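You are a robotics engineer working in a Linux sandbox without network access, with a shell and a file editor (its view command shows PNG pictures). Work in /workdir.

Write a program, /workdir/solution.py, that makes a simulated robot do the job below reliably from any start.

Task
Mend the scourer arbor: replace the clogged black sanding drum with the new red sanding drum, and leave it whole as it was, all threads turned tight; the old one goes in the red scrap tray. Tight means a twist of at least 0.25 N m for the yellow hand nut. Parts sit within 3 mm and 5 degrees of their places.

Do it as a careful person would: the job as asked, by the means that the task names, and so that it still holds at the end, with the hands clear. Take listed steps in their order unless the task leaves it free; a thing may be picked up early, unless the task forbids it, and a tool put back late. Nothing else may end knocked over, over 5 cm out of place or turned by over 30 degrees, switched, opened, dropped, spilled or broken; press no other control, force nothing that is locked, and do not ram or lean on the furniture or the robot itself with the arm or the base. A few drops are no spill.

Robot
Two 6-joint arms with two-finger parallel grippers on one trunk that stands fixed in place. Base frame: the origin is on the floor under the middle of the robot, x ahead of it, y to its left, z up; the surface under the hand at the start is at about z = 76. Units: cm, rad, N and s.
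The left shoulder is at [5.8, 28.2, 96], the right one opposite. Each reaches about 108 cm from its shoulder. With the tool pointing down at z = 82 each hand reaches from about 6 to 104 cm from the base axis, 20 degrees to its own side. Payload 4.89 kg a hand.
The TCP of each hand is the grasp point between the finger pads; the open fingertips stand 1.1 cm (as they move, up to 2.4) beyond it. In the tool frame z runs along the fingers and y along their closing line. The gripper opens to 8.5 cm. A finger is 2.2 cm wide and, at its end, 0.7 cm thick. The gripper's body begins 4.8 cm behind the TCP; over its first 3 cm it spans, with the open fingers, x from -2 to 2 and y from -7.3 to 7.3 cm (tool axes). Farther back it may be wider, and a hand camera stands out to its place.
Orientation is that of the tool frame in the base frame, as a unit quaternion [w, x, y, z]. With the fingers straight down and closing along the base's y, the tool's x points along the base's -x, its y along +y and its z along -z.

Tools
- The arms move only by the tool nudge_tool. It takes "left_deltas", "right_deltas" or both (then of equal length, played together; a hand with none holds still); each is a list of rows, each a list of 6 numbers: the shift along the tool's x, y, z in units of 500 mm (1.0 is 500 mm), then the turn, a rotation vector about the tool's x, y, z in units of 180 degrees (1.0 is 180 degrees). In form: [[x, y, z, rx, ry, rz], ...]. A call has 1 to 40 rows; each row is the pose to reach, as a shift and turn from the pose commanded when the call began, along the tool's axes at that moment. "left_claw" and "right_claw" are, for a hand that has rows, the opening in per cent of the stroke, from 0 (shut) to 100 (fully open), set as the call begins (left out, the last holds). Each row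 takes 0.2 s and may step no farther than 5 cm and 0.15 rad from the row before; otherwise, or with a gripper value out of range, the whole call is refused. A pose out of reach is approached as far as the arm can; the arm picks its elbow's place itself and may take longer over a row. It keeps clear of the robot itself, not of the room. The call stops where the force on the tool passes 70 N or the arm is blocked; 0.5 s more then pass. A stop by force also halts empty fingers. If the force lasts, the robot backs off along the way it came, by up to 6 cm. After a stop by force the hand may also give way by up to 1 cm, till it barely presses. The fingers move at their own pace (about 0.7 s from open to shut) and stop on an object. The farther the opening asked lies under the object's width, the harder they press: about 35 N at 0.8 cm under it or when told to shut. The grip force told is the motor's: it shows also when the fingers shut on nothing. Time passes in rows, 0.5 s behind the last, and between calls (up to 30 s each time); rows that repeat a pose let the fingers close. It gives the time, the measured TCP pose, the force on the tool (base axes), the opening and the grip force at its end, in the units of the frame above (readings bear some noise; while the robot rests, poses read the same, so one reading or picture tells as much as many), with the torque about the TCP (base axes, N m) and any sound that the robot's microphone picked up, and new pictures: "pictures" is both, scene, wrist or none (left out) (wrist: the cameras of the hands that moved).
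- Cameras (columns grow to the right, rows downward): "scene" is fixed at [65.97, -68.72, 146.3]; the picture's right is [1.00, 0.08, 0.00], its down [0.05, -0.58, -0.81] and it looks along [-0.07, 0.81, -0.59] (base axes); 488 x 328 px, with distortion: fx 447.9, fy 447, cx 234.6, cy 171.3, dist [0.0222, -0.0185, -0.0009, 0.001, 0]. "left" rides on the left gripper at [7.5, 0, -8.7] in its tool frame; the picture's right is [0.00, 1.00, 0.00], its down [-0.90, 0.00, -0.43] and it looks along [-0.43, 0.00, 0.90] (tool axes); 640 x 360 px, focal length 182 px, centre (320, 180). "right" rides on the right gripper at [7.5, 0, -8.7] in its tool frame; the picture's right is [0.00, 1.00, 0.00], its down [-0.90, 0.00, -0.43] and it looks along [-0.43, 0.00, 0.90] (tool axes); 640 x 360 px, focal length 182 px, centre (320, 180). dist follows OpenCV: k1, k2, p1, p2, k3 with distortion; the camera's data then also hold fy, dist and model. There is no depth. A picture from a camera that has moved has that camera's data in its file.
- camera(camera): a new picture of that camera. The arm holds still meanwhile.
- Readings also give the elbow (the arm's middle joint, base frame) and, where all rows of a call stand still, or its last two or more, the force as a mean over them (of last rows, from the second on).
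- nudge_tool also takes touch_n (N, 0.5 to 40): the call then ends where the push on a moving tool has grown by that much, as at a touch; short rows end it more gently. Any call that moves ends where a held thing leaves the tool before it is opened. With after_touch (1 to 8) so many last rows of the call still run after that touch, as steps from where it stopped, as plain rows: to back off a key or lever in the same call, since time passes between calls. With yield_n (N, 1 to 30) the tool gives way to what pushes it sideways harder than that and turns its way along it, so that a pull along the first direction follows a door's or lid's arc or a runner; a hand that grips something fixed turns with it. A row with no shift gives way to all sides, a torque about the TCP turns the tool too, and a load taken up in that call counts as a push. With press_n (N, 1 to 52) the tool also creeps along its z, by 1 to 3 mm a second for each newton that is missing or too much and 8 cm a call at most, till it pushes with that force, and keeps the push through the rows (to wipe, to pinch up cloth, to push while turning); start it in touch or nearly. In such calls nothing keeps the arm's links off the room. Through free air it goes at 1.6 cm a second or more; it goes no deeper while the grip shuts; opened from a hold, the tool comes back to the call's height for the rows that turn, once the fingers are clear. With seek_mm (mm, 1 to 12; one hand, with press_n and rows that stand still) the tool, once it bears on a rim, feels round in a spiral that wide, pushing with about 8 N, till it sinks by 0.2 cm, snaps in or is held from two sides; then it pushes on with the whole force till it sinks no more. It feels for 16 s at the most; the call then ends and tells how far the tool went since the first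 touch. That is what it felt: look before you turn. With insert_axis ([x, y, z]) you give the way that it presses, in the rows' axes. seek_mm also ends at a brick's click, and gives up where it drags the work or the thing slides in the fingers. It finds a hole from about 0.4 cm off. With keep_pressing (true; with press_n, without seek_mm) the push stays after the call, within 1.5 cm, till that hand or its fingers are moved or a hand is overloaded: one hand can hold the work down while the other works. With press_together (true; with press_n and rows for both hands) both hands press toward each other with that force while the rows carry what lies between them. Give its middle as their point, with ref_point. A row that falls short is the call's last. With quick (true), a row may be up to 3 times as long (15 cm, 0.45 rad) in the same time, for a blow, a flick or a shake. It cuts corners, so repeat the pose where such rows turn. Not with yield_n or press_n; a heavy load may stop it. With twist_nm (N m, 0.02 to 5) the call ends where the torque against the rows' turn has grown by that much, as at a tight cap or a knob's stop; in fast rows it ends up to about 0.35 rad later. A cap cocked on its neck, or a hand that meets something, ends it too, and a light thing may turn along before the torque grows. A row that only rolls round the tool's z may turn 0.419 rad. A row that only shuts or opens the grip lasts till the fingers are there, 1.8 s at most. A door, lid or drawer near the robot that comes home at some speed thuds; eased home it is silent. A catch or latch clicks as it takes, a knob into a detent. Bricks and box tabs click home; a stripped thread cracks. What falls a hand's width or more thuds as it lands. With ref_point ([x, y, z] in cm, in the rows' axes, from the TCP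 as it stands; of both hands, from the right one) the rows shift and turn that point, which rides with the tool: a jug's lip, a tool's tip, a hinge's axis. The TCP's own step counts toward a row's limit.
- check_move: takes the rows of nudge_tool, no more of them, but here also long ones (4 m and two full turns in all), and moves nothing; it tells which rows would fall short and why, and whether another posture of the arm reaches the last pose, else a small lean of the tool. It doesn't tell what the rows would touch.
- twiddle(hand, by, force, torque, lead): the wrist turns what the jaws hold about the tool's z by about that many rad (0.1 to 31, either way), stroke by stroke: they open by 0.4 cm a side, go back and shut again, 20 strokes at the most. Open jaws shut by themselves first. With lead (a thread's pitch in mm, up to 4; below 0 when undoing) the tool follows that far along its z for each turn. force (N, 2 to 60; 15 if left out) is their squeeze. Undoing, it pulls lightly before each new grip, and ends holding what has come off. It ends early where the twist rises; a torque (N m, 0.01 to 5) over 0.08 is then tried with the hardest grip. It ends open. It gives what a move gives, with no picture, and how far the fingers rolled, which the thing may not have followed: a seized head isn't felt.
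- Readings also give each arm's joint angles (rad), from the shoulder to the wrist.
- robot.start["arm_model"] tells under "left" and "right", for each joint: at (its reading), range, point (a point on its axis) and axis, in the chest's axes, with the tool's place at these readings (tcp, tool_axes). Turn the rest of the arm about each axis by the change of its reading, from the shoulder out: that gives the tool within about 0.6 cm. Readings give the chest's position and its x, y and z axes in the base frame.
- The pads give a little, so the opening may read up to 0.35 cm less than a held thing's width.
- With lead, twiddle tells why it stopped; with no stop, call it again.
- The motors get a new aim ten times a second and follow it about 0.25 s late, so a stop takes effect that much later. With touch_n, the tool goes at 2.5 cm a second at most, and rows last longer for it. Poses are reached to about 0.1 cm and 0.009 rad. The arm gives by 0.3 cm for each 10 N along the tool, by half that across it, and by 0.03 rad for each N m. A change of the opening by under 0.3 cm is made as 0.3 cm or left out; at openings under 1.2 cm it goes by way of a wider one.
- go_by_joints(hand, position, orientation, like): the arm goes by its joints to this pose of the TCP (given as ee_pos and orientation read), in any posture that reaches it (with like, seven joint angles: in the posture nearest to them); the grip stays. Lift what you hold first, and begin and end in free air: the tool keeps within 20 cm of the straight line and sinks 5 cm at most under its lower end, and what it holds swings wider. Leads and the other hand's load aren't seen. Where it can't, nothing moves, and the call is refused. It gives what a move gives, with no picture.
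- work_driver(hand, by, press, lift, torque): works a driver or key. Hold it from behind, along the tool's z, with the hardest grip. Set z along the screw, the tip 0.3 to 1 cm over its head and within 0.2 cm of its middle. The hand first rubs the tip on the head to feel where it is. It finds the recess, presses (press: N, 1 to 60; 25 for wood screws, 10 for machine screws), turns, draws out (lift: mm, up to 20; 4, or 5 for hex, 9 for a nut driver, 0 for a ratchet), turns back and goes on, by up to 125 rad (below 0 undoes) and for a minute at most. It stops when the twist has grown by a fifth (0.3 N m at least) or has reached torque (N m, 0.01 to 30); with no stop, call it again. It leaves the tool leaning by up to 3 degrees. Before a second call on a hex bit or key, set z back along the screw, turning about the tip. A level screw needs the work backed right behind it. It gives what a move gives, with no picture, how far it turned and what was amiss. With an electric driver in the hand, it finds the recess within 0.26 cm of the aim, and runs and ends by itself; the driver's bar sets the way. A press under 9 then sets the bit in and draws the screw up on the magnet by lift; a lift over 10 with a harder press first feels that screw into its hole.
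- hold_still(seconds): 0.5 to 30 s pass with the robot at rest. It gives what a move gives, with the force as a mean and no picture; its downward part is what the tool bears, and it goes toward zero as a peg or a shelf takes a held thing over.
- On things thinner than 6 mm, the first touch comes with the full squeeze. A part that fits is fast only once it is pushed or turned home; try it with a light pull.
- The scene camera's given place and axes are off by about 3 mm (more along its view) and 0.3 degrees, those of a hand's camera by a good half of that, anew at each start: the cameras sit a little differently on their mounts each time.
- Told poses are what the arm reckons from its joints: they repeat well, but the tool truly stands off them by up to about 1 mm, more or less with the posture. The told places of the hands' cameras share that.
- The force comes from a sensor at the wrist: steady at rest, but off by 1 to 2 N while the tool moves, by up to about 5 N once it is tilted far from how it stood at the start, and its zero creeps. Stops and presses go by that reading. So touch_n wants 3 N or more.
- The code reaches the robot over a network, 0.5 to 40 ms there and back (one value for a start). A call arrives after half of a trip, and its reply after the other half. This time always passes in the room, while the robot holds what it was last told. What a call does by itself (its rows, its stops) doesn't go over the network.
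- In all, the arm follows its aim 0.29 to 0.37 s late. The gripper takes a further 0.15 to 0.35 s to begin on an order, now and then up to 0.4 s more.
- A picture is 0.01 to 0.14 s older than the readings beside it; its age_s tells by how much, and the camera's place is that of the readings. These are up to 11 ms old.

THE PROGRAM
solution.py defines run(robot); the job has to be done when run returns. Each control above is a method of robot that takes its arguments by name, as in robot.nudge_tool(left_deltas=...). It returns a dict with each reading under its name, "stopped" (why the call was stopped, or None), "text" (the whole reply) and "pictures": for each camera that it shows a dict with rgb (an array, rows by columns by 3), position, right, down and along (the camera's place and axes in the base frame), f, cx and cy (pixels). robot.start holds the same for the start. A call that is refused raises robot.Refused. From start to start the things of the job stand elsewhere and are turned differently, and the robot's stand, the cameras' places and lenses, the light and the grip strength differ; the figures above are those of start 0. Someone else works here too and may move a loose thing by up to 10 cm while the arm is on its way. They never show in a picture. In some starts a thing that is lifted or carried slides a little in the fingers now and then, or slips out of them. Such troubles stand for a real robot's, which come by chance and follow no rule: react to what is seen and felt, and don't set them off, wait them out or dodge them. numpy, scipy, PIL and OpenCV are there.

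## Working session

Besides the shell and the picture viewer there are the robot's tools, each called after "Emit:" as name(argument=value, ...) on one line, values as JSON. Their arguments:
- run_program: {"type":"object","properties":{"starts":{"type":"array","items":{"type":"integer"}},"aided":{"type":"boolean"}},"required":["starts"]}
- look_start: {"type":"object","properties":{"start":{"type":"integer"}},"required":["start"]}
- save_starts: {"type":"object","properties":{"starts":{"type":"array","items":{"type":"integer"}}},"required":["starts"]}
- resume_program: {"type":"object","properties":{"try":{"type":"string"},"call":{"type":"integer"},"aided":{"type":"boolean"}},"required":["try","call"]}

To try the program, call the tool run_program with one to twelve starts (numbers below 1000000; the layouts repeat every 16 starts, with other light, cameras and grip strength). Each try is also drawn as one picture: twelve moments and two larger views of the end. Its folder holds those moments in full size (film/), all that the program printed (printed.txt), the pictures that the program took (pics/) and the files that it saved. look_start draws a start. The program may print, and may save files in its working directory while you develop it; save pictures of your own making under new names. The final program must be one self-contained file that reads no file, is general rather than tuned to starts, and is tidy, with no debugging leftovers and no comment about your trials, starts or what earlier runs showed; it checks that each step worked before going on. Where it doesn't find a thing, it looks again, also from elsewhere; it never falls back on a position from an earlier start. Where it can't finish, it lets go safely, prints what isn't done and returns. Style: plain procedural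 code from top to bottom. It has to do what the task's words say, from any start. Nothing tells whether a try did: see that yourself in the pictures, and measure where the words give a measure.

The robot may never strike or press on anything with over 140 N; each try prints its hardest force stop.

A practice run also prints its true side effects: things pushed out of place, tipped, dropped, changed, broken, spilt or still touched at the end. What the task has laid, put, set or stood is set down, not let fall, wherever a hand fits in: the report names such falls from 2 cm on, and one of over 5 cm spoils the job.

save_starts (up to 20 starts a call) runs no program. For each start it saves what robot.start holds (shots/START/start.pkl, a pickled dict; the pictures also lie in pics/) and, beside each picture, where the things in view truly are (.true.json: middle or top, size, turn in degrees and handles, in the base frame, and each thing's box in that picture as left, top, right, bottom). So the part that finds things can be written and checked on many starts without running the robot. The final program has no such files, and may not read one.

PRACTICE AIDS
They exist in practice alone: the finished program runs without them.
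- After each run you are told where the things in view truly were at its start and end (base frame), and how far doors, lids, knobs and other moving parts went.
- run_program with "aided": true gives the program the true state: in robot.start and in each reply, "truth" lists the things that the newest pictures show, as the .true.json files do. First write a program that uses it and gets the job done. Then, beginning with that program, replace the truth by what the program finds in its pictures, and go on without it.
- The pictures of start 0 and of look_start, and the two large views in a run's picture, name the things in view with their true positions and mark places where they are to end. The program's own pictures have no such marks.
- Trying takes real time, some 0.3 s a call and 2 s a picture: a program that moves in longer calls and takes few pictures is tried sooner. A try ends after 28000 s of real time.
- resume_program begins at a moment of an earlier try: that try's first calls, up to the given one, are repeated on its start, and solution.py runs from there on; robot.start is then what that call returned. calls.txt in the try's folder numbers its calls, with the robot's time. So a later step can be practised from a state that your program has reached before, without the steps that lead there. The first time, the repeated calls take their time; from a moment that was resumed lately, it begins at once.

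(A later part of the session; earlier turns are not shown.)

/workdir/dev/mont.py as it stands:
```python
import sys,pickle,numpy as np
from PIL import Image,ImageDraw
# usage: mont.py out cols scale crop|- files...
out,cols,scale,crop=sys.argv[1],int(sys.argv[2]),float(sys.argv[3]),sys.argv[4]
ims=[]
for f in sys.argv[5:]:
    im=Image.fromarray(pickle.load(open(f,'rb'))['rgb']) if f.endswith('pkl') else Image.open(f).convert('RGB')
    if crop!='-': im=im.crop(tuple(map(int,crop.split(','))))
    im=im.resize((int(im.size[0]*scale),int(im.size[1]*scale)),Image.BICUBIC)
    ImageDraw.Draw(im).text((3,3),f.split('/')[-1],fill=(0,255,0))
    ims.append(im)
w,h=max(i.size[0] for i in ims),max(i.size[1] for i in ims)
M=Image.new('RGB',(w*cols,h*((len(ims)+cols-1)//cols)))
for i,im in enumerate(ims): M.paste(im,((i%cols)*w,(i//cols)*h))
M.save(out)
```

```bash
cd /workdir; cat > dev/t6.py <<'E'
import pickle
import numpy as np
from scipy.spatial.transform import Rotation as Rot
np.set_printoptions(precision=2, suppress=True, linewidth=160)
S = {'n': 0}
UP = np.array([0, 0, 1.0])
PARTS = {
 'nut': dict(w=3.8, h=1.9, z=14.4, tilt=0, low=0.45, sq=1.0, key='nut'),
 'flange': dict(w=4.2, h=1.0, z=13.4, tilt=0, low=0.2, sq=1.0, key='flange'),
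 'felt': dict(w=5.6, h=2.0, z=11.4, tilt=0, low=0.3, sq=0.35, key='felt'),
 'sp2': dict(w=3.2, h=1.2, z=10.2, tilt=0, low=0.2, sq=1.0, key='spacer'),
 'blue': dict(w=5.0, h=2.4, z=7.8, tilt=45, low=0.25, sq=1.0, key='blue'),
 'sp1': dict(w=3.2, h=1.2, z=6.6, tilt=45, low=0.2, sq=1.0, key='spacer'),
 'black': dict(w=5.6, h=3.0, z=3.6, tilt=45, low=0.4, sq=1.0, key='black'),
 'red': dict(w=5.6, h=3.0, z=3.6, tilt=45, low=0.4, sq=1.0, key='new red'),
}
def pose():
    r = S['last']
    w, x, y, z = r['right_orientation']
    return np.array(r['right_ee_pos'], float), Rot.from_quat([x, y, z, w]).as_matrix()
def tool(yaw, tilt):
    return Rot.from_euler('ZY', [yaw, tilt], degrees=True).as_matrix() @ np.diag([-1.0, 1.0, -1.0])
def show(tag):
    r = S['last']; p, R = pose()
    extra = [l for l in r['text'].split('\n') if not l.startswith(('left', 'chest', 'right', 't:', 'stopped'))]
    print(f"{tag} t={r['t']:.0f} p={p} z={R[:,2]} F={r.get('right_mean force', r['right_ft_force'])} T={r['right_wrist_torque']} w={r['right_gripper_width']} g={r['right_grip_force']} {(r['stopped'] or '')[:70]} {extra or ''}")
def call(name, tag='', **kw):
    r = getattr(S['robot'], name)(**kw)
    S['last'] = r
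    if tag: show(tag)
    return r
def snap(name, cam='right'):
    r = S['robot'].camera(camera=cam)
    d = dict(r['pictures'][cam])
    d['state'] = {k: v for k, v in S['last'].items() if k not in ('pictures', 'arm_model')}
    d['truth'] = r.get('truth')
    S['n'] += 1
    pickle.dump(d, open(f"p{S['n']:03d}_{name}.pkl", 'wb'))
    return d
def tip(w):
    return 1.1 + np.sqrt(5.67**2 - (3.7 - (8.5 - w) / 2)**2) - 4.3
def pct(w): return float(np.clip(w / 8.5 * 100, 0, 100))
def move(p, yaw=None, tilt=None, step=3.0, w=None, tag='', **kw):
    y1 = S['yaw'] if yaw is None else yaw
    t1 = S['tilt'] if tilt is None else tilt
    p0, R0 = pose(); p = np.array(p, float)
    n = int(max(1, np.ceil(np.linalg.norm(p - p0) / step), np.ceil(np.radians(np.hypot(y1 - S['yaw'], t1 - S['tilt'])) / 0.13)))
    if n > 38 or abs(y1 - S['yaw']) > 170:
        r = move((p + p0) / 2, (y1 + S['yaw']) / 2, (t1 + S['tilt']) / 2, step, w, **kw)
        return r if r['stopped'] else move(p, y1, t1, step, w, tag, **kw)
    rows = []
    for k in range(1, n + 1):
        a = k / n
        R = tool(S['yaw'] + a * (y1 - S['yaw']), S['tilt'] + a * (t1 - S['tilt']))
        rows.append(list(np.r_[R0.T @ (p - p0) * a / 50, Rot.from_matrix(R0.T @ R).as_rotvec() / np.pi]))
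    if w is not None: kw['right_claw'] = pct(w)
    r = call('nudge_tool', tag, right_deltas=rows + [rows[-1]], **kw)
    if r['stopped']:
        show('STOP')
        sync()
    else:
        S['yaw'], S['tilt'] = y1, t1
    return r
def sync():
    R = pose()[1]
    yaw = np.degrees(np.arctan2(-R[0, 1], R[1, 1]))
    q = S['last']['right_joint angles']
    guess = np.degrees(q[0] - q[6])
    S['yaw'] = yaw + 360 * round((guess - yaw) / 360)
    S['tilt'] = np.degrees(np.arctan2(R[2, 0], -R[2, 2]))
def shift(d, step=0.4, tag='', hold=2, **kw):
    v = pose()[1].T @ np.array(d, float) / 50
    n = int(max(1, np.ceil(np.linalg.norm(d) / step)))
    rows = [list(np.r_[v * k / n, 0, 0, 0]) for k in range(1, n + 1)]
    return call('nudge_tool', tag, right_deltas=rows + [rows[-1]] * hold, **kw)
def jaws(w, tag=''):
    return call('nudge_tool', tag, right_deltas=[[0] * 6] * 4, right_claw=pct(w))
def tcp_for(P, foot, yaw):
    R = tool(yaw, P['tilt'])
    return np.array(foot) + UP * P['low'] - R @ [-1.1 if P['tilt'] else 0, 0, tip(P['w'])]
def truth(d, P, near):
    c = [t for t in d['truth'] if P['key'] in t['name'] and 'size' in t and 'centre' in t]
    if not c: return None
    t = min(c, key=lambda t: np.linalg.norm(np.array(t['centre']) - near))
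    print('      truth', t['name'], t['centre'], t['tilt'])
    return np.array(t['centre']) - UP * P['h'] / 2
def held(P): return abs(S['last']['right_gripper_width'] - P['w']) < 0.5 and S['last']['right_grip_force'] > 2
def travel(p, yaw, tilt, w=None, step=3.0):
    p0 = pose()[0]
    if p0[2] < 96.5 and np.linalg.norm(p0[:2] - p[:2]) > 1: move([p0[0], p0[1], 97], step=step)
    move([p[0], p[1], max(97, p[2])], yaw, tilt, w=w, step=step)
    return move(p, step=step)
def pick(name, foot):
    P = PARTS[name]
    for k in range(4):
        travel(tcp_for(P, foot, -90) + UP * 14, -90, P['tilt'], w=P['w'] + 2)
        f = truth(snap(name + '_look'), P, foot)
        if f is not None and f[2] < 78 and np.linalg.norm(f - foot) < 15: foot = f
        move(tcp_for(P, foot, -90) + UP * 4.5)
        f = truth(snap(name + '_hover'), P, foot)
        if f is not None and f[2] < 78 and np.linalg.norm(f - foot) < 15:
            if np.linalg.norm(f - foot) > 1:
                foot = f; continue
            foot = f
        move(tcp_for(P, foot, -90), step=0.5, touch_n=6)
        snap(name + '_at')
        jaws(P['w'] - P['sq'], name + ' grip')
        shift(UP * 2)
        if held(P): return True
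    return False
def put(name, foot):
    P = PARTS[name]
    p = tcp_for(P, foot, -90)
    r = travel(p + UP * 4, -90, P['tilt'], step=2)
    if not held(P):
        print('LOST', name); snap(name + '_lost'); return
    snap(name + '_over')
    move(p + UP * 0.8, step=1)
    shift(-UP * 2, step=0.15, touch_n=3, tag=name + ' down')
    jaws(P['w'] + (0.8 if name == 'black' else 1.6))
    snap(name + '_free')
    shift(UP * 5, step=1.5)
    truth(snap(name + '_left'), P, foot)
def run(robot):
    S['robot'] = robot; S['last'] = robot.start
    sync()
    T = {t['name']: np.array(t['centre']) for t in robot.start['truth'] if 'centre' in t}
    A = np.r_[T['yellow hand nut'][:2], 76.0]
    red = T['new red sanding drum'] - UP * 1.5
    tray = T['red scrap tray'] - UP * 1.1
    call('nudge_tool', left_deltas=[[0.06 * k * 0.5, 0.06 * k * 0.4, -0.06 * k * 0.3, 0, 0, 0] for k in range(1, 11)])
    move(A + [-4, -10, 32], 0, 0, tag='over'); snap('overview')
    for yaw in (90, 0, -90, -135):
        move(A + [0, 0, 20.5], yaw, 0); snap('cal')
    move(tcp_for(PARTS['blue'], A + UP * 17.5, -90), -90, 45); snap('cal')
    move(tcp_for(PARTS['blue'], A + UP * 15.0, -90), -90, 45); snap('cal')
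    move(A + [0, 0, 20.5], -90, 0, w=5.8)
    N = PARTS['nut']
    move(tcp_for(N, A + UP * 14.4, -90)); snap('nut_on')
    jaws(2.8, 'nut grip')
    for k in range(6):
        r = call('twiddle', 'tw', hand='right', by=-31, lead=-1.5, force=30)
        if r['stopped'] and 'come off' in r['stopped']: break
    sync()
    shift(UP * 3, touch_n=10); snap('nut_up')
    spots = {'nut': (-12, 9), 'flange': (-12, 0), 'felt': (12, 0), 'sp2': (2, 12)}
    cand = [(-12, -12), (1, -13), (-12, -22), (1, -23), (-5, -30)]
    cand = [c for c in cand if np.linalg.norm(A[:2] + c - red[:2]) > 9]
    spots['blue'], spots['sp1'] = cand[:2]
    spots = {k: A + [v[0], v[1], 0] for k, v in spots.items()}
    spots['black'] = tray
    put('nut', spots['nut'])
    for name in ('flange', 'felt', 'sp2', 'blue', 'sp1', 'black'):
        P = PARTS[name]
        for k in range(3):
            p = tcp_for(P, A + UP * P['z'], -90)
            top = tcp_for(P, A + UP * 17.2, -90)
            travel(top, -90, P['tilt'], w=P['w'] + 2); snap(name + '_rod')
            move(p + UP * 0.6, step=2); move(p, step=0.2, touch_n=6, tag=name + ' at'); snap(name + '_on')
            jaws(P['w'] - P['sq'], name + ' grip')
            shift(UP * 2, touch_n=12, tag='lift')
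            shift(UP * (top[2] - pose()[0][2]), touch_n=12, tag='lift')
            if held(P) and pose()[0][2] > top[2] - 0.4: break
            print('LIFT FAILED'); snap(name + '_fail')
            if held(P): shift(UP * (p[2] - pose()[0][2]), touch_n=6)
            jaws(P['w'] + 2)
        truth(snap(name + '_up'), P, A + UP * 18)
        put(name, spots[name])
    travel(A + [-4, -10, 32], 0, 0, w=8.5); snap('overview'); snap('scene', 'scene')
    spots['red'] = red
    for name in ('red', 'sp1', 'blue', 'sp2', 'felt', 'flange', 'nut'):
        P = PARTS[name]
        for k in range(3):
            if not pick(name, spots[name]): print('NO PICK', name); return
            top = tcp_for(P, A + UP * 17.2, -90)
            travel(top + UP * 0.5, -90, P['tilt'], step=2)
            move(top)
            if held(P): break
            print('LOST', name); d = snap(name + '_lost')
            travel(A + [-4, -10, 32], 0, 0, w=8.5)
            f = truth(snap('overview'), P, A)
            if f is not None: spots[name] = f
        truth(snap(name + '_aim'), P, A + UP * 18)
        seat = tcp_for(P, A + UP * P['z'], -90)
        for k in range(4):
            r = shift(UP * (seat[2] - 0.6 - pose()[0][2]), step=0.4, touch_n=4, tag=f'{name} in (seat {seat[2]:.2f})')
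            if name == 'nut' or pose()[0][2] < seat[2] + 0.3: break
            snap(name + '_stuck')
            ax = pose()[1].T @ -UP
            call('nudge_tool', 'seek', right_deltas=[[0] * 6] * 3, press_n=8, seek_mm=4, insert_axis=list(ax))
        truth(snap(name + '_in'), P, A + UP * P['z'])
        if name == 'nut': break
        jaws(P['w'] + 1.6)
        shift(UP * (top[2] + 0.5 - pose()[0][2]), step=2)
        truth(snap(name + '_done'), P, A + UP * P['z'])
    for k in range(6):
        r = call('twiddle', 'tw', hand='right', by=31, lead=1.5, force=30, torque=0.4)
        truth(snap('nut_tw'), P, A + UP * 15)
        if r['stopped']: print(r['stopped']); break
    sync()
    shift(UP * 4, step=2)
    truth(snap('end'), P, A + UP * 15)
E
cp dev/t6.py solution.py
```

```text
(no output)
```

Emit:
run_program(starts=[0,1,14], aided=true)

```text
start 0: the program ran to its end; ended at 869 s after 342 calls; force stops 0; side effects: none; picture: runs/007_start0/film.png
truly, at the start (base frame, cm): new red sanding drum middle [57.1, -12.9, 77.5], turned 39.0 degrees; arbor spacer middle [61.0, -1.0, 83.2], turned -90.0 degrees; blue sanding drum middle [61.0, -1.0, 85.0], turned -90.0 degrees; felt bob middle [61.0, -1.0, 88.4], turned -90.0 degrees; arbor flange middle [61.0, -1.0, 89.9], turned -90.0 degrees; yellow hand nut middle [61.0, -1.0, 91.3], turned -90.0 degrees; clogged black sanding drum middle [61.0, -1.0, 81.1], turned -90.0 degrees; red scrap tray top [51.0, 24.0, 76.4], turned -90.0 degrees; red scrap tray middle [51.0, 24.0, 77.5], turned -90.0 degrees; low carton front flap middle [81.2, -26.0, 81.9], turned to -60.0 degrees (shut 0.0, open 150.0); low carton left flap middle [91.5, -11.5, 91.4], turned to 110.0 degrees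 (shut 0.0, open 150.0)
truly, at the end (base frame, cm): new red sanding drum middle [61.0, -1.0, 81.1], turned 43.0 degrees; arbor spacer middle [61.0, -1.0, 83.2], turned -89.0 degrees; blue sanding drum middle [61.0, -1.0, 85.0], turned 112.0 degrees; felt bob middle [61.0, -1.0, 88.4], turned -90.0 degrees; arbor flange middle [61.0, -1.0, 89.9], turned -89.0 degrees; yellow hand nut middle [61.0, -1.0, 91.3], turned 41.0 degrees; clogged black sanding drum middle [51.0, 24.0, 77.9], turned -90.0 degrees; red scrap tray top [51.0, 24.0, 76.4], turned -90.0 degrees; low carton left flap middle [91.5, -11.5, 91.4], turned to 110.0 degrees (shut 0.0, open 150.0); red scrap tray middle [51.0, 24.0, 77.5], turned -90.0 degrees; low carton front flap middle [81.2, -26.0, 81.9], turned to -60.0 degrees (shut 0.0, open 150.0); arbor leaflet middle [92.9, 11.3, 89.3], turned -55.0 degrees; low carton middle [91.5, -26.0, 80.7], turned -90.0 degrees
truly, parts that move: low carton front flap turns from 0 (shut) to 150 (open) degrees: -60 at the start, -60 to -60 on the way, -60 at the end; low carton left flap turns from 0 (shut) to 150 (open) degrees: 110 at the start, 110 to 110 on the way, 110 at the end; low carton back flap turns from 0 (shut) to 150 (open) degrees: 125 at the start, 125 to 125 on the way, 125 at the end; low carton right flap turns from 0 (shut) to 150 (open) degrees: 176 at the start, 176 to 176 on the way, 176 at the end
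3.2 g=31.6 stopped in row 21 (right hand): the force on the tool changed by as mu 
      truth arbor spacer [61.0, -1.0, 86.8] 0
      truth arbor spacer [61.0, -1.0, 86.8] 0
      truth felt bob [73.0, -1.1, 77.0] 0
      truth felt bob [73.0, -1.1, 77.0] 0
felt grip t=620 p=[72.96 -1.1  78.3 ] z=[-0.01 -0.   -1.  ] F=[0.26, -0.63, -0.03] T=[0.06, 0.01, 0.03] w=5.44 g=4.0  
      truth felt bob [61.0, -1.0, 94.2] 0
felt in (seat 89.70) t=632 p=[61.01 -0.97 89.6 ] z=[-0.01 -0.   -1.  ] F=[0.3, -0.6, -0.5] T=[0.09, 0.07, 0.01] w=5.44 g=4.3 stopped in row 17 (right hand): the force on the tool changed by as mu 
      truth felt bob [61.0, -1.0, 88.4] 0
      truth felt bob [61.0, -1.0, 88.4] 0
      truth arbor flange [49.0, -0.9, 76.5] 0
      truth arbor flange [49.0, -0.9, 76.5] 0
flange grip t=647 p=[49.01 -0.89 78.44] z=[-0.01 -0.   -1.  ] F=[-0.19, -0.38, -0.17] T=[0.06, -0.02, 0.01] w=4.2 g=32.2  
      truth arbor flange [61.0, -1.0, 93.7] 0
flange in (seat 91.85) t=659 p=[61.04 -0.91 91.82] z=[-0.01 -0.   -1.  ] F=[0.0, -0.4, -0.4] T=[0.02, 0.01, 0.01] w=4.2 g=32.4 stopped in row 12 (right hand): the force on the tool changed by as mu 
      truth arbor flange [61.0, -1.0, 89.9] 0
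      truth arbor flange [61.0, -1.0, 89.9] 0
      truth yellow hand nut [49.0, 7.9, 76.9] 0
      truth yellow hand nut [49.0, 7.9, 76.9] 0
nut grip t=673 p=[49.08  7.91 78.72] z=[ 0.  0. -1.] F=[0.15, -0.72, -0.25] T=[0.06, 0.02, 0.03] w=3.8 g=29.1  
      truth yellow hand nut [61.0, -1.0, 94.2] 0
nut in (seat 93.16) t=684 p=[60.99 -1.06 93.99] z=[ 0.  0. -1.] F=[0.1, -0.5, 0.6] T=[0.03, 0.08, 0.01] w=3.8 g=29.0 stopped in row 7 (right hand): the force on the tool changed by as muc 
      truth yellow hand nut [61.0, -1.0, 92.2] 0
tw t=751 p=[60.95 -1.02 93.67] z=[ 0.02  0.01 -1.  ] F=[-0.04, -0.75, -0.93] T=[0.05, 0.0, 0.02] w=5.56 g=0.0  ['fingers rolled: 16.406', 'strokes: 6']
      truth yellow hand nut [61.0, -1.0, 91.8] 0
tw t=819 p=[61.04 -1.04 93.36] z=[ 0.  0. -1.] F=[-0.7, -0.15, -1.08] T=[-0.02, 0.02, 0.0] w=5.56 g=0.0  ['fingers rolled: 15.708', 'strokes: 6']
      truth yellow hand nut [61.0, -1.0, 91.5] 0
tw t=868 p=[60.97 -1.01 93.3 ] z=[ 0.02  0.   -1.  ] F=[-0.38, -0.03, -0.95] T=[-0.04, -0.03, -0.01] w=5.64 g=0.0 the twist at the wrist rose to the torque asked for ['fingers rolled: 6.667', 'strokes: 5']
      truth yellow hand nut [61.0, -1.0, 91.3] 0
the twist at the wrist rose to the torque asked for
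      truth yellow hand nut [61.0, -1.0, 91.3] 0

start 1: the program ran to its end; ended at 479 s after 201 calls; force stops 0; side effects: arbor coarse on the floor; picture: runs/007_start1/film.png
truly, at the start (base frame, cm): new red sanding drum middle [64.6, -15.4, 77.5], turned 142.0 degrees; arbor spacer middle [76.0, 4.0, 83.2], turned -90.0 degrees; blue sanding drum middle [76.0, 4.0, 85.0], turned -90.0 degrees; felt bob middle [76.0, 4.0, 88.4], turned -90.0 degrees; arbor flange middle [76.0, 4.0, 89.9], turned -90.0 degrees; yellow hand nut middle [76.0, 4.0, 91.3], turned -90.0 degrees; clogged black sanding drum middle [76.0, 4.0, 81.1], turned -90.0 degrees; red scrap tray top [66.0, 29.0, 76.4], turned -90.0 degrees; red scrap tray middle [66.0, 29.0, 77.5], turned -90.0 degrees
truly, at the end (base frame, cm): new red sanding drum middle [19.6, 51.3, 2.8], turned 170.0 degrees; arbor spacer middle [77.0, -19.0, 76.6], turned -91.0 degrees; blue sanding drum middle [77.0, -9.2, 77.2], turned -93.0 degrees; arbor spacer middle [77.9, 16.0, 76.6], turned -90.0 degrees; felt bob middle [84.7, 3.8, 77.0], turned -90.0 degrees; arbor flange middle [64.0, 4.0, 76.5], turned -90.0 degrees; yellow hand nut middle [64.0, 13.0, 76.9], turned 80.0 degrees; clogged black sanding drum middle [66.0, 29.0, 77.9], turned -91.0 degrees; red scrap tray top [66.0, 29.0, 76.4], turned -90.0 degrees; low carton front flap middle [96.2, -21.0, 81.9], turned to -60.0 degrees (shut 0.0, open 150.0); tipped sole middle [60.6, -56.8, 83.4], turned 13.0 degrees; low carton middle [106.5, -21.0, 80.7], turned -90.0 degrees; tipped sole middle [69.7, -59.2, 86.7], turned -34.0 degrees; low carton left flap middle [106.5, -6.5, 91.4], turned to 110.0 degrees (shut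 0.0, open 150.0)
truly, parts that move: low carton left flap turns from 0 (shut) to 150 (open) degrees: 110 at the start, 110 to 110 on the way, 110 at the end; low carton front flap turns from 0 (shut) to 150 (open) degrees: -60 at the start, -60 to -60 on the way, -60 at the end; low carton back flap turns from 0 (shut) to 150 (open) degrees: 125 at the start, 125 to 125 on the way, 125 at the end; low carton right flap turns from 0 (shut) to 150 (open) degrees: 176 at the start, 176 to 176 on the way, 176 at the end
d by as muc 
      truth blue sanding drum [77.0, -9.2, 77.2] 0
sp1 at t=363 p=[76.02  3.1  85.24] z=[-0.    0.71 -0.71] F=[2.1, -1.1, 0.6] T=[0.09, 0.18, 0.2] w=5.21 g=0.0  
sp1 grip t=364 p=[76.03  3.1  85.25] z=[-0.    0.71 -0.71] F=[2.16, -0.92, 0.94] T=[0.04, 0.17, 0.17] w=3.19 g=38.6  
lift t=367 p=[75.99  3.11 87.23] z=[-0.    0.71 -0.71] F=[1.97, -0.62, -0.19] T=[0.08, 0.14, 0.16] w=3.19 g=39.1  
lift t=372 p=[76.01  3.14 95.81] z=[-0.    0.71 -0.71] F=[2.01, -1.0, -0.01] T=[0.13, 0.18, 0.17] w=3.19 g=39.0  
      truth arbor spacer [76.0, 4.0, 93.8] 0
sp1 down t=383 p=[ 76.99 -19.87  78.65] z=[-0.    0.71 -0.71] F=[1.8, -0.8, 1.0] T=[0.08, 0.15, 0.17] w=3.19 g=38.5 stopped in row 9 (right hand): the force on the tool changed by as muc 
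      truth arbor spacer [77.0, -19.0, 76.6] 0
black at t=396 p=[76.    3.35 82.25] z=[ 0.    0.71 -0.71] F=[1.9, -0.6, 0.8] T=[-0.02, 0.16, 0.17] w=7.56 g=0.0  
black grip t=398 p=[76.    3.34 82.27] z=[ 0.    0.71 -0.71] F=[1.89, -0.94, 0.99] T=[0.0, 0.16, 0.19] w=5.57 g=38.7  
lift t=400 p=[75.98  3.39 84.21] z=[ 0.    0.71 -0.71] F=[1.89, -1.14, -0.86] T=[0.14, 0.17, 0.18] w=5.57 g=39.0  
lift t=407 p=[75.99  3.41 95.78] z=[ 0.    0.71 -0.71] F=[1.72, -0.83, -0.66] T=[0.11, 0.15, 0.18] w=5.57 g=37.9  
      truth clogged black sanding drum [76.0, 4.0, 94.6] 0
black down t=418 p=[65.98 28.39 79.08] z=[ 0.    0.71 -0.71] F=[2.0, -1.1, 1.7] T=[0.11, 0.18, 0.22] w=5.57 g=38.5 stopped in row 8 (right hand): the force on the tool changed by as muc 
      truth clogged black sanding drum [66.0, 29.0, 77.9] 0
      truth new red sanding drum [64.6, -15.4, 77.5] 0
      truth new red sanding drum [64.6, -15.4, 77.5] 0
red grip t=440 p=[ 64.64 -16.07  78.66] z=[-0.    0.71 -0.71] F=[1.98, -1.44, 1.55] T=[0.05, 0.18, 0.18] w=5.09 g=23.4  
      truth new red sanding drum [64.5, -15.4, 77.5] 0
      truth new red sanding drum [64.5, -15.4, 77.5] 0
red grip t=453 p=[ 64.49 -16.04  78.61] z=[-0.    0.71 -0.71] F=[1.82, -1.27, 1.23] T=[0.0, 0.18, 0.22] w=5.09 g=21.0  
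      truth new red sanding drum [19.7, 56.7, 2.8] 75
      truth new red sanding drum [19.6, 51.3, 2.8] 81
red grip t=465 p=[ 64.5  -16.06  78.58] z=[-0.    0.71 -0.71] F=[1.75, -1.04, 0.73] T=[0.08, 0.15, 0.18] w=4.56 g=0.1  
      truth new red sanding drum [19.6, 51.3, 2.8] 81
      truth new red sanding drum [19.6, 51.3, 2.8] 81
red grip t=477 p=[ 64.5  -16.08  78.62] z=[ 0.    0.7  -0.71] F=[2.0, -1.07, 0.79] T=[0.07, 0.18, 0.19] w=4.56 g=0.1  
NO PICK red

start 14: the program ran to its end; ended at 859 s after 339 calls; force stops 0; side effects: none; picture: runs/007_start14/film.png
truly, at the start (base frame, cm): new red sanding drum middle [44.3, -17.0, 77.5], turned 145.0 degrees; blue sanding drum middle [46.0, -1.0, 85.0], turned -90.0 degrees; felt bob middle [46.0, -1.0, 88.4], turned -90.0 degrees; arbor flange middle [46.0, -1.0, 89.9], turned -90.0 degrees; yellow hand nut middle [46.0, -1.0, 91.3], turned -90.0 degrees; clogged black sanding drum middle [46.0, -1.0, 81.1], turned -90.0 degrees; red scrap tray top [36.0, 24.0, 76.4], turned -90.0 degrees; low carton left flap middle [76.5, -11.5, 91.4], turned to 110.0 degrees (shut 0.0, open 150.0); low carton front flap middle [66.2, -26.0, 81.9], turned to -60.0 degrees (shut 0.0, open 150.0); low carton right flap middle [76.5, -44.5, 86.2], turned to 176.0 degrees (shut 0.0, open 150.0); arbor leaflet middle [74.7, 11.2, 89.3], turned -55.0 degrees; low carton middle [76.5, -26.0, 80.7], turned -90.0 degrees; low carton back flap middle [92.0, -26.0, 89.4], turned to 125.0 degrees (shut 0.0, open 150.0); red scrap tray middle [36.0, 24.0, 77.5], turned -90.0 degrees
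truly, at the end (base frame, cm): new red sanding drum middle [46.0, -1.0, 81.1], turned 143.0 degrees; blue sanding drum middle [46.0, -1.0, 85.0], turned -92.0 degrees; felt bob middle [46.0, -1.0, 88.4], turned -88.0 degrees; arbor flange middle [46.0, -1.0, 89.9], turned -90.0 degrees; yellow hand nut middle [46.0, -1.0, 91.3], turned 41.0 degrees; clogged black sanding drum middle [36.0, 24.0, 77.9], turned -92.0 degrees; red scrap tray top [36.0, 24.0, 76.4], turned -90.0 degrees; low carton left flap middle [76.5, -11.5, 91.4], turned to 110.0 degrees (shut 0.0, open 150.0); arbor leaflet middle [74.7, 11.2, 89.3], turned -55.0 degrees; red scrap tray middle [36.0, 24.0, 77.5], turned -90.0 degrees; low carton front flap middle [66.2, -26.0, 81.9], turned to -60.0 degrees (shut 0.0, open 150.0); low carton middle [76.5, -26.0, 80.7], turned -90.0 degrees
truly, parts that move: low carton left flap turns from 0 (shut) to 150 (open) degrees: 110 at the start, 110 to 110 on the way, 110 at the end; low carton front flap turns from 0 (shut) to 150 (open) degrees: -60 at the start, -60 to -60 on the way, -60 at the end; low carton right flap turns from 0 (shut) to 150 (open) degrees: 176 at the start, 176 to 176 on the way, 176 at the end; low carton back flap turns from 0 (shut) to 150 (open) degrees: 125 at the start, 125 to 125 on the way, 125 at the end
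.2] 0
felt in (seat 89.70) t=613 p=[46.03 -0.99 92.4 ] z=[-0.  0. -1.] F=[0.1, 0.3, 0.0] T=[-0.08, -0.03, -0.03] w=5.48 g=3.4 stopped in row 11 (right hand): the force on the tool changed by as mu 
seek t=621 p=[45.99 -1.01 89.45] z=[-0.01 -0.   -1.  ] F=[-3.26, -0.1, 4.62] T=[-0.1, 0.03, -0.01] w=5.4 g=4.7 stopped in row 3 (right hand): the held thing left the tool; the comma ['the right tool went since the first touch: [-0.01, 0.0, -0.28]']
felt in (seat 89.70) t=622 p=[45.99 -1.   89.42] z=[-0.01 -0.   -1.  ] F=[0.1, 0.5, 1.2] T=[-0.1, 0.0, -0.02] w=5.44 g=4.6 stopped in row 2 (right hand): the force on the tool changed by as muc 
      truth felt bob [46.0, -1.0, 88.4] 0
      truth felt bob [46.0, -1.0, 88.4] 0
      truth arbor flange [34.1, -1.0, 76.5] 0
      truth arbor flange [34.1, -1.0, 76.5] 0
flange grip t=636 p=[34.09 -0.97 78.39] z=[-0. -0. -1.] F=[0.44, 0.29, 1.36] T=[-0.07, 0.01, -0.01] w=4.2 g=28.3  
      truth arbor flange [46.0, -1.0, 93.8] 0
flange in (seat 91.85) t=648 p=[46.   -0.96 91.74] z=[ 0.  0. -1.] F=[0.0, 0.0, 1.7] T=[-0.02, 0.01, -0.01] w=4.2 g=28.2 stopped in row 12 (right hand): the force on the tool changed by as mu 
      truth arbor flange [46.0, -1.0, 89.9] 0
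      truth arbor flange [46.0, -1.0, 89.9] 0
      truth yellow hand nut [34.0, 8.0, 76.9] 0
      truth yellow hand nut [34.0, 8.0, 76.9] 0
nut grip t=662 p=[33.97  7.97 78.73] z=[ 0.  0. -1.] F=[0.37, 0.1, 1.28] T=[-0.06, 0.04, -0.02] w=3.8 g=25.2  
      truth yellow hand nut [46.0, -1.0, 94.3] 0
nut in (seat 93.16) t=673 p=[45.98 -0.99 93.97] z=[-0. -0. -1.] F=[0.3, 0.3, 1.4] T=[-0.04, 0.04, 0.0] w=3.8 g=24.9 stopped in row 7 (right hand): the force on the tool changed by as muc 
      truth yellow hand nut [46.0, -1.0, 92.2] 0
tw t=740 p=[45.94 -1.05 93.75] z=[-0.  0. -1.] F=[-0.27, 0.2, 0.83] T=[-0.05, -0.05, -0.01] w=5.61 g=0.1  ['fingers rolled: 16.232', 'strokes: 6']
      truth yellow hand nut [46.0, -1.0, 91.8] 0
tw t=808 p=[45.93 -1.02 93.46] z=[-0. -0. -1.] F=[-0.12, 0.16, 0.9] T=[-0.08, -0.04, -0.02] w=5.67 g=0.1  ['fingers rolled: 15.708', 'strokes: 6']
      truth yellow hand nut [46.0, -1.0, 91.5] 0
tw t=857 p=[45.99 -1.01 93.38] z=[ 0.01  0.   -1.  ] F=[0.13, 0.17, 0.98] T=[-0.03, 0.0, -0.02] w=5.65 g=0.0 the twist at the wrist rose to the torque asked for ['fingers rolled: 6.685', 'strokes: 5']
      truth yellow hand nut [46.0, -1.0, 91.3] 0
the twist at the wrist rose to the torque asked for
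      truth yellow hand nut [46.0, -1.0, 91.3] 0
```

```bash
cd /workdir; ls runs
```

```text
002_start0
003_start0
004_start0
005_start0
006_start0
007_start0
007_start1
007_start14
```

```bash
cd /workdir; for s in 0 1 14; do echo "=== $s"; grep -E 'LOST|FAIL|STOP|seek|grip| in \(|^tw' runs/007_start$s/printed.txt | sed -e 's/stopped in row//; s/(right hand)://; s/the force on the tool changed.*/touch/; s/z=\[[^]]*\]//' | cut -c1-170; done | grep -vE '^(flange|sp2) grip'; ls runs/007_start1/ | grep red_ | tr '\n' ' '
```

```text
=== 0
nut grip t=27 p=[60.98 -1.07 93.16]  F=[1.31, 0.0, 0.38] T=[0.06, -0.02, 0.03] w=3.8 g=29.1  
tw t=99 p=[61.02 -1.   93.73]  F=[0.07, -0.24, -0.33] T=[-0.01, 0.03, -0.01] w=5.6 g=0.0  ['fingers rolled: -17.279', 'strokes: 6']
tw t=166 p=[60.96 -0.97 94.08]  F=[0.04, 0.02, -0.07] T=[-0.04, 0.01, 0.01] w=5.68 g=0.1  ['fingers rolled: -12.566', 'strokes: 5']
tw t=215 p=[61.08 -1.02 94.88]  F=[0.7, -0.5, -0.6] T=[0.07, 0.12, -0.02] w=3.8 g=34.7 it has come off its thread and is still held ['fingers rolled: -9.425', 'strokes: 4
felt grip t=273 p=[61.02 -0.97 89.74]  F=[0.37, -0.17, 0.86] T=[0.01, 0.06, 0.02] w=5.4 g=4.8  
blue grip t=331 p=[60.98 -1.8  86.33]  F=[1.8, -0.03, 0.26] T=[-0.02, 0.21, 0.18] w=5.0 g=30.0  
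sp1 grip t=364 p=[60.97 -1.92 85.27]  F=[2.59, -0.42, -0.16] T=[0.04, 0.16, 0.16] w=3.2 g=30.2  
black grip t=396 p=[61.05 -1.65 82.25]  F=[1.66, -0.56, 0.19] T=[0.05, 0.23, 0.22] w=5.6 g=30.4  
red grip t=438 p=[ 57.08 -13.58  78.63]  F=[1.73, -0.56, 0.31] T=[0.02, 0.19, 0.15] w=5.12 g=16.2  
red in (seat 82.20) t=450 p=[61.07 -1.62 92.7 ]  F=[2.0, -0.3, -1.0] T=[0.0, 0.21, 0.17] w=5.48 g=27.4  10  touch
seek t=462 p=[61.02 -1.63 84.68]  F=[2.07, -0.38, -0.98] T=[0.02, 0.24, 0.24] w=5.52 g=35.0  
red in (seat 82.20) t=465 p=[61.   -1.62 82.15]  F=[2.2, 0.1, 0.5] T=[0.05, 0.2, 0.17] w=5.44 g=34.4  9  touch
sp1 grip t=481 p=[ 62.15 -24.8   78.7 ]  F=[2.09, -0.31, -0.53] T=[0.05, 0.24, 0.24] w=3.2 g=30.4  
sp1 in (seat 85.26) t=497 p=[60.99 -1.87 85.29]  F=[1.8, 0.0, 0.4] T=[0.1, 0.18, 0.19] w=3.2 g=30.4  28  touch
blue grip t=513 p=[ 49.09 -23.65  78.58]  F=[1.54, -1.6, 1.67] T=[0.01, 0.15, 0.19] w=4.56 g=19.5  
STOP t=517 p=[ 49.01 -23.56  93.45]  F=[1.9, 0.2, -0.3] T=[-0.01, 0.24, 0.16] w=3.88 g=0.1  8  the held thing left the tool; the comma ['heard: thud']
LOST blue
blue grip t=541 p=[ 50.25 -32.83  78.56]  F=[1.69, -1.38, 1.81] T=[-0.01, 0.26, 0.25] w=4.56 g=19.0  
blue grip t=553 p=[ 50.18 -33.68  78.57]  F=[1.93, -0.05, 0.21] T=[-0.03, 0.21, 0.22] w=4.56 g=17.5  
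blue in (seat 86.33) t=570 p=[61.03 -1.79 87.04]  F=[1.5, -0.1, -1.3] T=[0.02, 0.21, 0.19] w=4.92 g=34.5  24  touch
seek t=575 p=[60.97 -1.82 86.33]  F=[-0.3, -0.3, 5.5] T=[0.01, 0.22, 0.16] w=4.92 g=34.9  3  it sank and bears again, or is held fro ['the right tool went since the first
blue in (seat 86.33) t=576 p=[60.97 -1.82 86.34]  F=[2.5, 0.7, -0.2] T=[0.01, 0.23, 0.18] w=4.92 g=34.9  3  touch
sp2 in (seat 88.77) t=605 p=[60.94 -1.   88.78]  F=[0.2, -0.2, -0.1] T=[0.03, 0.01, 0.0] w=3.2 g=31.6  21  touch
felt grip t=620 p=[72.96 -1.1  78.3 ]  F=[0.26, -0.63, -0.03] T=[0.06, 0.01, 0.03] w=5.44 g=4.0  
felt in (seat 89.70) t=632 p=[61.01 -0.97 89.6 ]  F=[0.3, -0.6, -0.5] T=[0.09, 0.07, 0.01] w=5.44 g=4.3  17  touch
flange in (seat 91.85) t=659 p=[61.04 -0.91 91.82]  F=[0.0, -0.4, -0.4] T=[0.02, 0.01, 0.01] w=4.2 g=32.4  12  touch
nut grip t=673 p=[49.08  7.91 78.72]  F=[0.15, -0.72, -0.25] T=[0.06, 0.02, 0.03] w=3.8 g=29.1  
nut in (seat 93.16) t=684 p=[60.99 -1.06 93.99]  F=[0.1, -0.5, 0.6] T=[0.03, 0.08, 0.01] w=3.8 g=29.0  7  touch
tw t=751 p=[60.95 -1.02 93.67]  F=[-0.04, -0.75, -0.93] T=[0.05, 0.0, 0.02] w=5.56 g=0.0  ['fingers rolled: 16.406', 'strokes: 6']
tw t=819 p=[61.04 -1.04 93.36]  F=[-0.7, -0.15, -1.08] T=[-0.02, 0.02, 0.0] w=5.56 g=0.0  ['fingers rolled: 15.708', 'strokes: 6']
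tw t=868 p=[60.97 -1.01 93.3 ]  F=[-0.38, -0.03, -0.95] T=[-0.04, -0.03, -0.01] w=5.64 g=0.0 the twist at the wrist rose to the torque asked for ['fingers rolled: 6.667',
=== 1
nut grip t=28 p=[76.    3.99 93.17]  F=[-1.51, -0.36, 0.78] T=[0.0, 0.0, 0.01] w=3.79 g=38.1  
tw t=100 p=[76.01  3.98 93.68]  F=[-0.18, 0.1, 0.08] T=[-0.03, 0.0, -0.02] w=5.69 g=0.1  ['fingers rolled: -17.279', 'strokes: 6']
tw t=168 p=[76.    3.97 94.04]  F=[0.01, -0.14, -0.32] T=[0.05, 0.0, -0.03] w=5.69 g=0.2  ['fingers rolled: -12.566', 'strokes: 5']
tw t=216 p=[76.08  3.94 94.78]  F=[-0.3, -0.3, -0.6] T=[0.05, -0.06, -0.04] w=3.79 g=44.9 it has come off its thread and is still held ['fingers rolled: -9.425', 'strokes
felt grip t=276 p=[75.99  4.01 89.78]  F=[0.14, -0.18, 1.72] T=[0.03, -0.07, -0.04] w=5.35 g=5.4  
blue grip t=334 p=[76.02  3.35 86.39]  F=[1.41, -1.17, 0.59] T=[0.12, 0.2, 0.21] w=4.97 g=38.0  
sp1 grip t=364 p=[76.03  3.1  85.25]  F=[2.16, -0.92, 0.94] T=[0.04, 0.17, 0.17] w=3.19 g=38.6  
black grip t=398 p=[76.    3.34 82.27]  F=[1.89, -0.94, 0.99] T=[0.0, 0.16, 0.19] w=5.57 g=38.7  
red grip t=440 p=[ 64.64 -16.07  78.66]  F=[1.98, -1.44, 1.55] T=[0.05, 0.18, 0.18] w=5.09 g=23.4  
red grip t=453 p=[ 64.49 -16.04  78.61]  F=[1.82, -1.27, 1.23] T=[0.0, 0.18, 0.22] w=5.09 g=21.0  
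red grip t=465 p=[ 64.5  -16.06  78.58]  F=[1.75, -1.04, 0.73] T=[0.08, 0.15, 0.18] w=4.56 g=0.1  
red grip t=477 p=[ 64.5  -16.08  78.62]  F=[2.0, -1.07, 0.79] T=[0.07, 0.18, 0.19] w=4.56 g=0.1  
=== 14
nut grip t=27 p=[45.96 -1.02 93.12]  F=[-1.03, -0.11, 0.59] T=[-0.05, -0.1, 0.02] w=3.8 g=25.4  
tw t=98 p=[45.96 -1.01 93.68]  F=[-0.42, -0.12, 0.05] T=[0.02, -0.08, -0.02] w=5.67 g=0.0  ['fingers rolled: -17.279', 'strokes: 6']
tw t=162 p=[45.96 -1.02 94.  ]  F=[0.09, -0.3, 0.14] T=[0.03, 0.0, -0.01] w=5.67 g=0.0  ['fingers rolled: -12.566', 'strokes: 5']
tw t=212 p=[46.   -1.   94.77]  F=[0.0, 0.0, -0.5] T=[-0.01, -0.01, -0.02] w=3.8 g=29.7 it has come off its thread and is still held ['fingers rolled: -9.425', 'strokes: 
felt grip t=270 p=[46.01 -0.98 89.76]  F=[-0.56, -0.39, 1.19] T=[0.02, 0.05, 0.0] w=5.4 g=4.8  
blue grip t=327 p=[45.98 -1.72 86.4 ]  F=[-0.41, 0.62, 2.07] T=[-0.26, 0.05, 0.1] w=5.0 g=25.7  
sp1 grip t=358 p=[45.99 -1.89 85.26]  F=[-0.28, 0.48, 1.68] T=[-0.23, 0.01, 0.04] w=3.19 g=25.0  
black grip t=391 p=[45.99 -1.63 82.24]  F=[-1.58, 0.7, 2.26] T=[-0.27, 0.04, 0.1] w=5.56 g=25.7  
red grip t=433 p=[ 44.29 -17.6   78.61]  F=[0.29, 0.42, 2.43] T=[-0.29, 0.03, 0.09] w=5.21 g=16.4  
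STOP t=437 p=[ 44.27 -17.61  89.78]  F=[0.5, 0.7, 0.9] T=[-0.2, 0.02, 0.07] w=4.64 g=0.1  6  the held thing left the tool; the comma 
LOST red
red grip t=458 p=[ 45.04 -17.34  78.64]  F=[0.25, -0.58, 3.81] T=[-0.27, 0.05, 0.13] w=5.21 g=16.9  
red in (seat 82.20) t=475 p=[45.98 -1.63 82.58]  F=[0.3, 0.8, 0.4] T=[-0.26, 0.04, 0.07] w=5.56 g=25.9  36  touch
seek t=480 p=[45.9  -1.71 82.18]  F=[0.09, -1.06, 8.21] T=[-0.31, 0.08, 0.08] w=5.56 g=26.1  3  it sank and bears again, or is held fro ['the right tool went since the fi
red in (seat 82.20) t=481 p=[45.9  -1.71 82.18]  F=[1.1, 1.1, 2.9] T=[-0.31, 0.09, 0.1] w=5.56 g=26.6  2  touch
sp1 grip t=496 p=[ 34.1  -23.84  78.69]  F=[0.82, 0.76, 2.5] T=[-0.33, 0.07, 0.12] w=3.19 g=25.8  
sp1 in (seat 85.26) t=513 p=[45.98 -1.83 85.27]  F=[0.9, 1.8, 2.8] T=[-0.36, 0.02, 0.08] w=3.19 g=26.0  29  touch
blue grip t=528 p=[ 34.15 -13.73  78.61]  F=[0.38, 0.8, 5.01] T=[-0.34, -0.01, 0.13] w=4.64 g=17.2  
blue in (seat 86.33) t=540 p=[46.   -1.7  92.61]  F=[1.0, 1.1, 1.2] T=[-0.32, 0.07, 0.13] w=5.0 g=26.7  10  touch
seek t=551 p=[45.95 -1.79 86.36]  F=[0.68, 1.05, 6.31] T=[-0.33, 0.1, 0.15] w=5.0 g=27.0  3  it sank and bears again, or is held fro ['the right tool went since the first
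blue in (seat 86.33) t=552 p=[45.95 -1.79 86.37]  F=[1.1, 1.8, 3.1] T=[-0.37, 0.09, 0.13] w=5.0 g=27.1  2  touch
sp2 in (seat 88.77) t=580 p=[46.01 -1.03 90.75]  F=[-0.3, 0.3, 0.4] T=[-0.05, 0.01, -0.01] w=3.13 g=29.4  14  touch
seek t=587 p=[45.9  -1.07 88.69]  F=[-1.04, 0.09, 6.83] T=[-0.03, -0.02, -0.02] w=3.13 g=29.6  3  it sank and bears again, or is held fro ['the right tool went since the 
sp2 in (seat 88.77) t=588 p=[45.9  -1.07 88.69]  F=[0.8, 0.5, 1.0] T=[-0.06, -0.04, -0.02] w=3.13 g=29.1  3  touch
felt grip t=602 p=[57.96 -0.93 78.38]  F=[0.46, 0.28, 1.63] T=[-0.07, 0.03, -0.01] w=5.48 g=3.7  
felt in (seat 89.70) t=613 p=[46.03 -0.99 92.4 ]  F=[0.1, 0.3, 0.0] T=[-0.08, -0.03, -0.03] w=5.48 g=3.4  11  touch
seek t=621 p=[45.99 -1.01 89.45]  F=[-3.26, -0.1, 4.62] T=[-0.1, 0.03, -0.01] w=5.4 g=4.7  3  the held thing left the tool; the comma ['the right tool went since the firs
felt in (seat 89.70) t=622 p=[45.99 -1.   89.42]  F=[0.1, 0.5, 1.2] T=[-0.1, 0.0, -0.02] w=5.44 g=4.6  2  touch
flange in (seat 91.85) t=648 p=[46.   -0.96 91.74]  F=[0.0, 0.0, 1.7] T=[-0.02, 0.01, -0.01] w=4.2 g=28.2  12  touch
nut grip t=662 p=[33.97  7.97 78.73]  F=[0.37, 0.1, 1.28] T=[-0.06, 0.04, -0.02] w=3.8 g=25.2  
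nut in (seat 93.16) t=673 p=[45.98 -0.99 93.97]  F=[0.3, 0.3, 1.4] T=[-0.04, 0.04, 0.0] w=3.8 g=24.9  7  touch
tw t=740 p=[45.94 -1.05 93.75]  F=[-0.27, 0.2, 0.83] T=[-0.05, -0.05, -0.01] w=5.61 g=0.1  ['fingers rolled: 16.232', 'strokes: 6']
tw t=808 p=[45.93 -1.02 93.46]  F=[-0.12, 0.16, 0.9] T=[-0.08, -0.04, -0.02] w=5.67 g=0.1  ['fingers rolled: 15.708', 'strokes: 6']
tw t=857 p=[45.99 -1.01 93.38]  F=[0.13, 0.17, 0.98] T=[-0.03, 0.0, -0.02] w=5.65 g=0.0 the twist at the wrist rose to the torque asked for ['fingers rolled: 6.685', 'str
p051_red_look.pkl p052_red_hover.pkl p053_red_at.pkl p054_red_look.pkl p055_red_hover.pkl p056_red_at.pkl p057_red_look.pkl p058_red_hover.pkl p059_red_at.pkl p060_red_look.pkl p061_red_hover.pkl p062_red_at.pkl 
```

```bash
cd /workdir; ls runs/007_start0 | grep pkl | tr '\n' ' '; d=runs/007_start0; e=runs/007_start14;  python3 dev/mont.py pics/m.png 6 2 240,120,400,320 $d/*black_on.pkl $d/*black_up.pkl $d/*red_at.pkl $d/*red_aim.pkl $d/*red_stuck.pkl $d/*red_in.pkl $d/*blue_on.pkl $d/*blue_up.pkl $(ls $d/*blue_at.pkl | head -1) $d/*blue_aim.pkl $d/*blue_stuck.pkl $d/*blue_in.pkl $d/*sp1_{rod,on,up,at,aim,in}.pkl
```

```text
p001_overview.pkl p002_cal.pkl p003_cal.pkl p004_cal.pkl p005_cal.pkl p006_cal.pkl p007_cal.pkl p008_nut_on.pkl p009_nut_up.pkl p010_nut_over.pkl p011_nut_free.pkl p012_nut_left.pkl p013_flange_rod.pkl p014_flange_on.pkl p015_flange_up.pkl p016_flange_over.pkl p017_flange_free.pkl p018_flange_left.pkl p019_felt_rod.pkl p020_felt_on.pkl p021_felt_up.pkl p022_felt_over.pkl p023_felt_free.pkl p024_felt_left.pkl p025_sp2_rod.pkl p026_sp2_on.pkl p027_sp2_up.pkl p028_sp2_over.pkl p029_sp2_free.pkl p030_sp2_left.pkl p031_blue_rod.pkl p032_blue_on.pkl p033_blue_up.pkl p034_blue_over.pkl p035_blue_free.pkl p036_blue_left.pkl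 p037_sp1_rod.pkl p038_sp1_on.pkl p039_sp1_up.pkl p040_sp1_over.pkl p041_sp1_free.pkl p042_sp1_left.pkl p043_black_rod.pkl p044_black_on.pkl p045_black_up.pkl p046_black_over.pkl p047_black_free.pkl p048_black_left.pkl p049_overview.pkl p050_scene.pkl p051_red_look.pkl p052_red_hover.pkl p053_red_at.pkl p054_red_aim.pkl p055_red_stuck.pkl p056_red_in.pkl p057_red_done.pkl p058_sp1_look.pkl p059_sp1_hover.pkl p060_sp1_at.pkl p061_sp1_aim.pkl p062_sp1_in.pkl p063_sp1_done.pkl p064_blue_look.pkl p065_blue_hover.pkl p066_blue_at.pkl p067_blue_lost.pkl p068_overview.pkl p069_blue_look.pkl p070_blue_hover.pkl p071_blue_at.pkl p072_blue_look.pkl p073_blue_hover.pkl p074_blue_at.pkl p075_blue_aim.pkl p076_blue_stuck.pkl p077_blue_in.pkl p078_blue_done.pkl p079_sp2_look.pkl p080_sp2_hover.pkl p081_sp2_at.pkl p082_sp2_aim.pkl p083_sp2_in.pkl p084_sp2_done.pkl p085_felt_look.pkl p086_felt_hover.pkl p087_felt_at.pkl p088_felt_aim.pkl p089_felt_in.pkl p090_felt_done.pkl p091_flange_look.pkl p092_flange_hover.pkl p093_flange_at.pkl p094_flange_aim.pkl p095_flange_in.pkl p096_flange_done.pkl p097_nut_look.pkl p098_nut_hover.pkl p099_nut_at.pkl p100_nut_aim.pkl p101_nut_in.pkl p102_nut_tw.pkl p103_nut_tw.pkl p104_nut_tw.pkl p105_end.pkl 
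```

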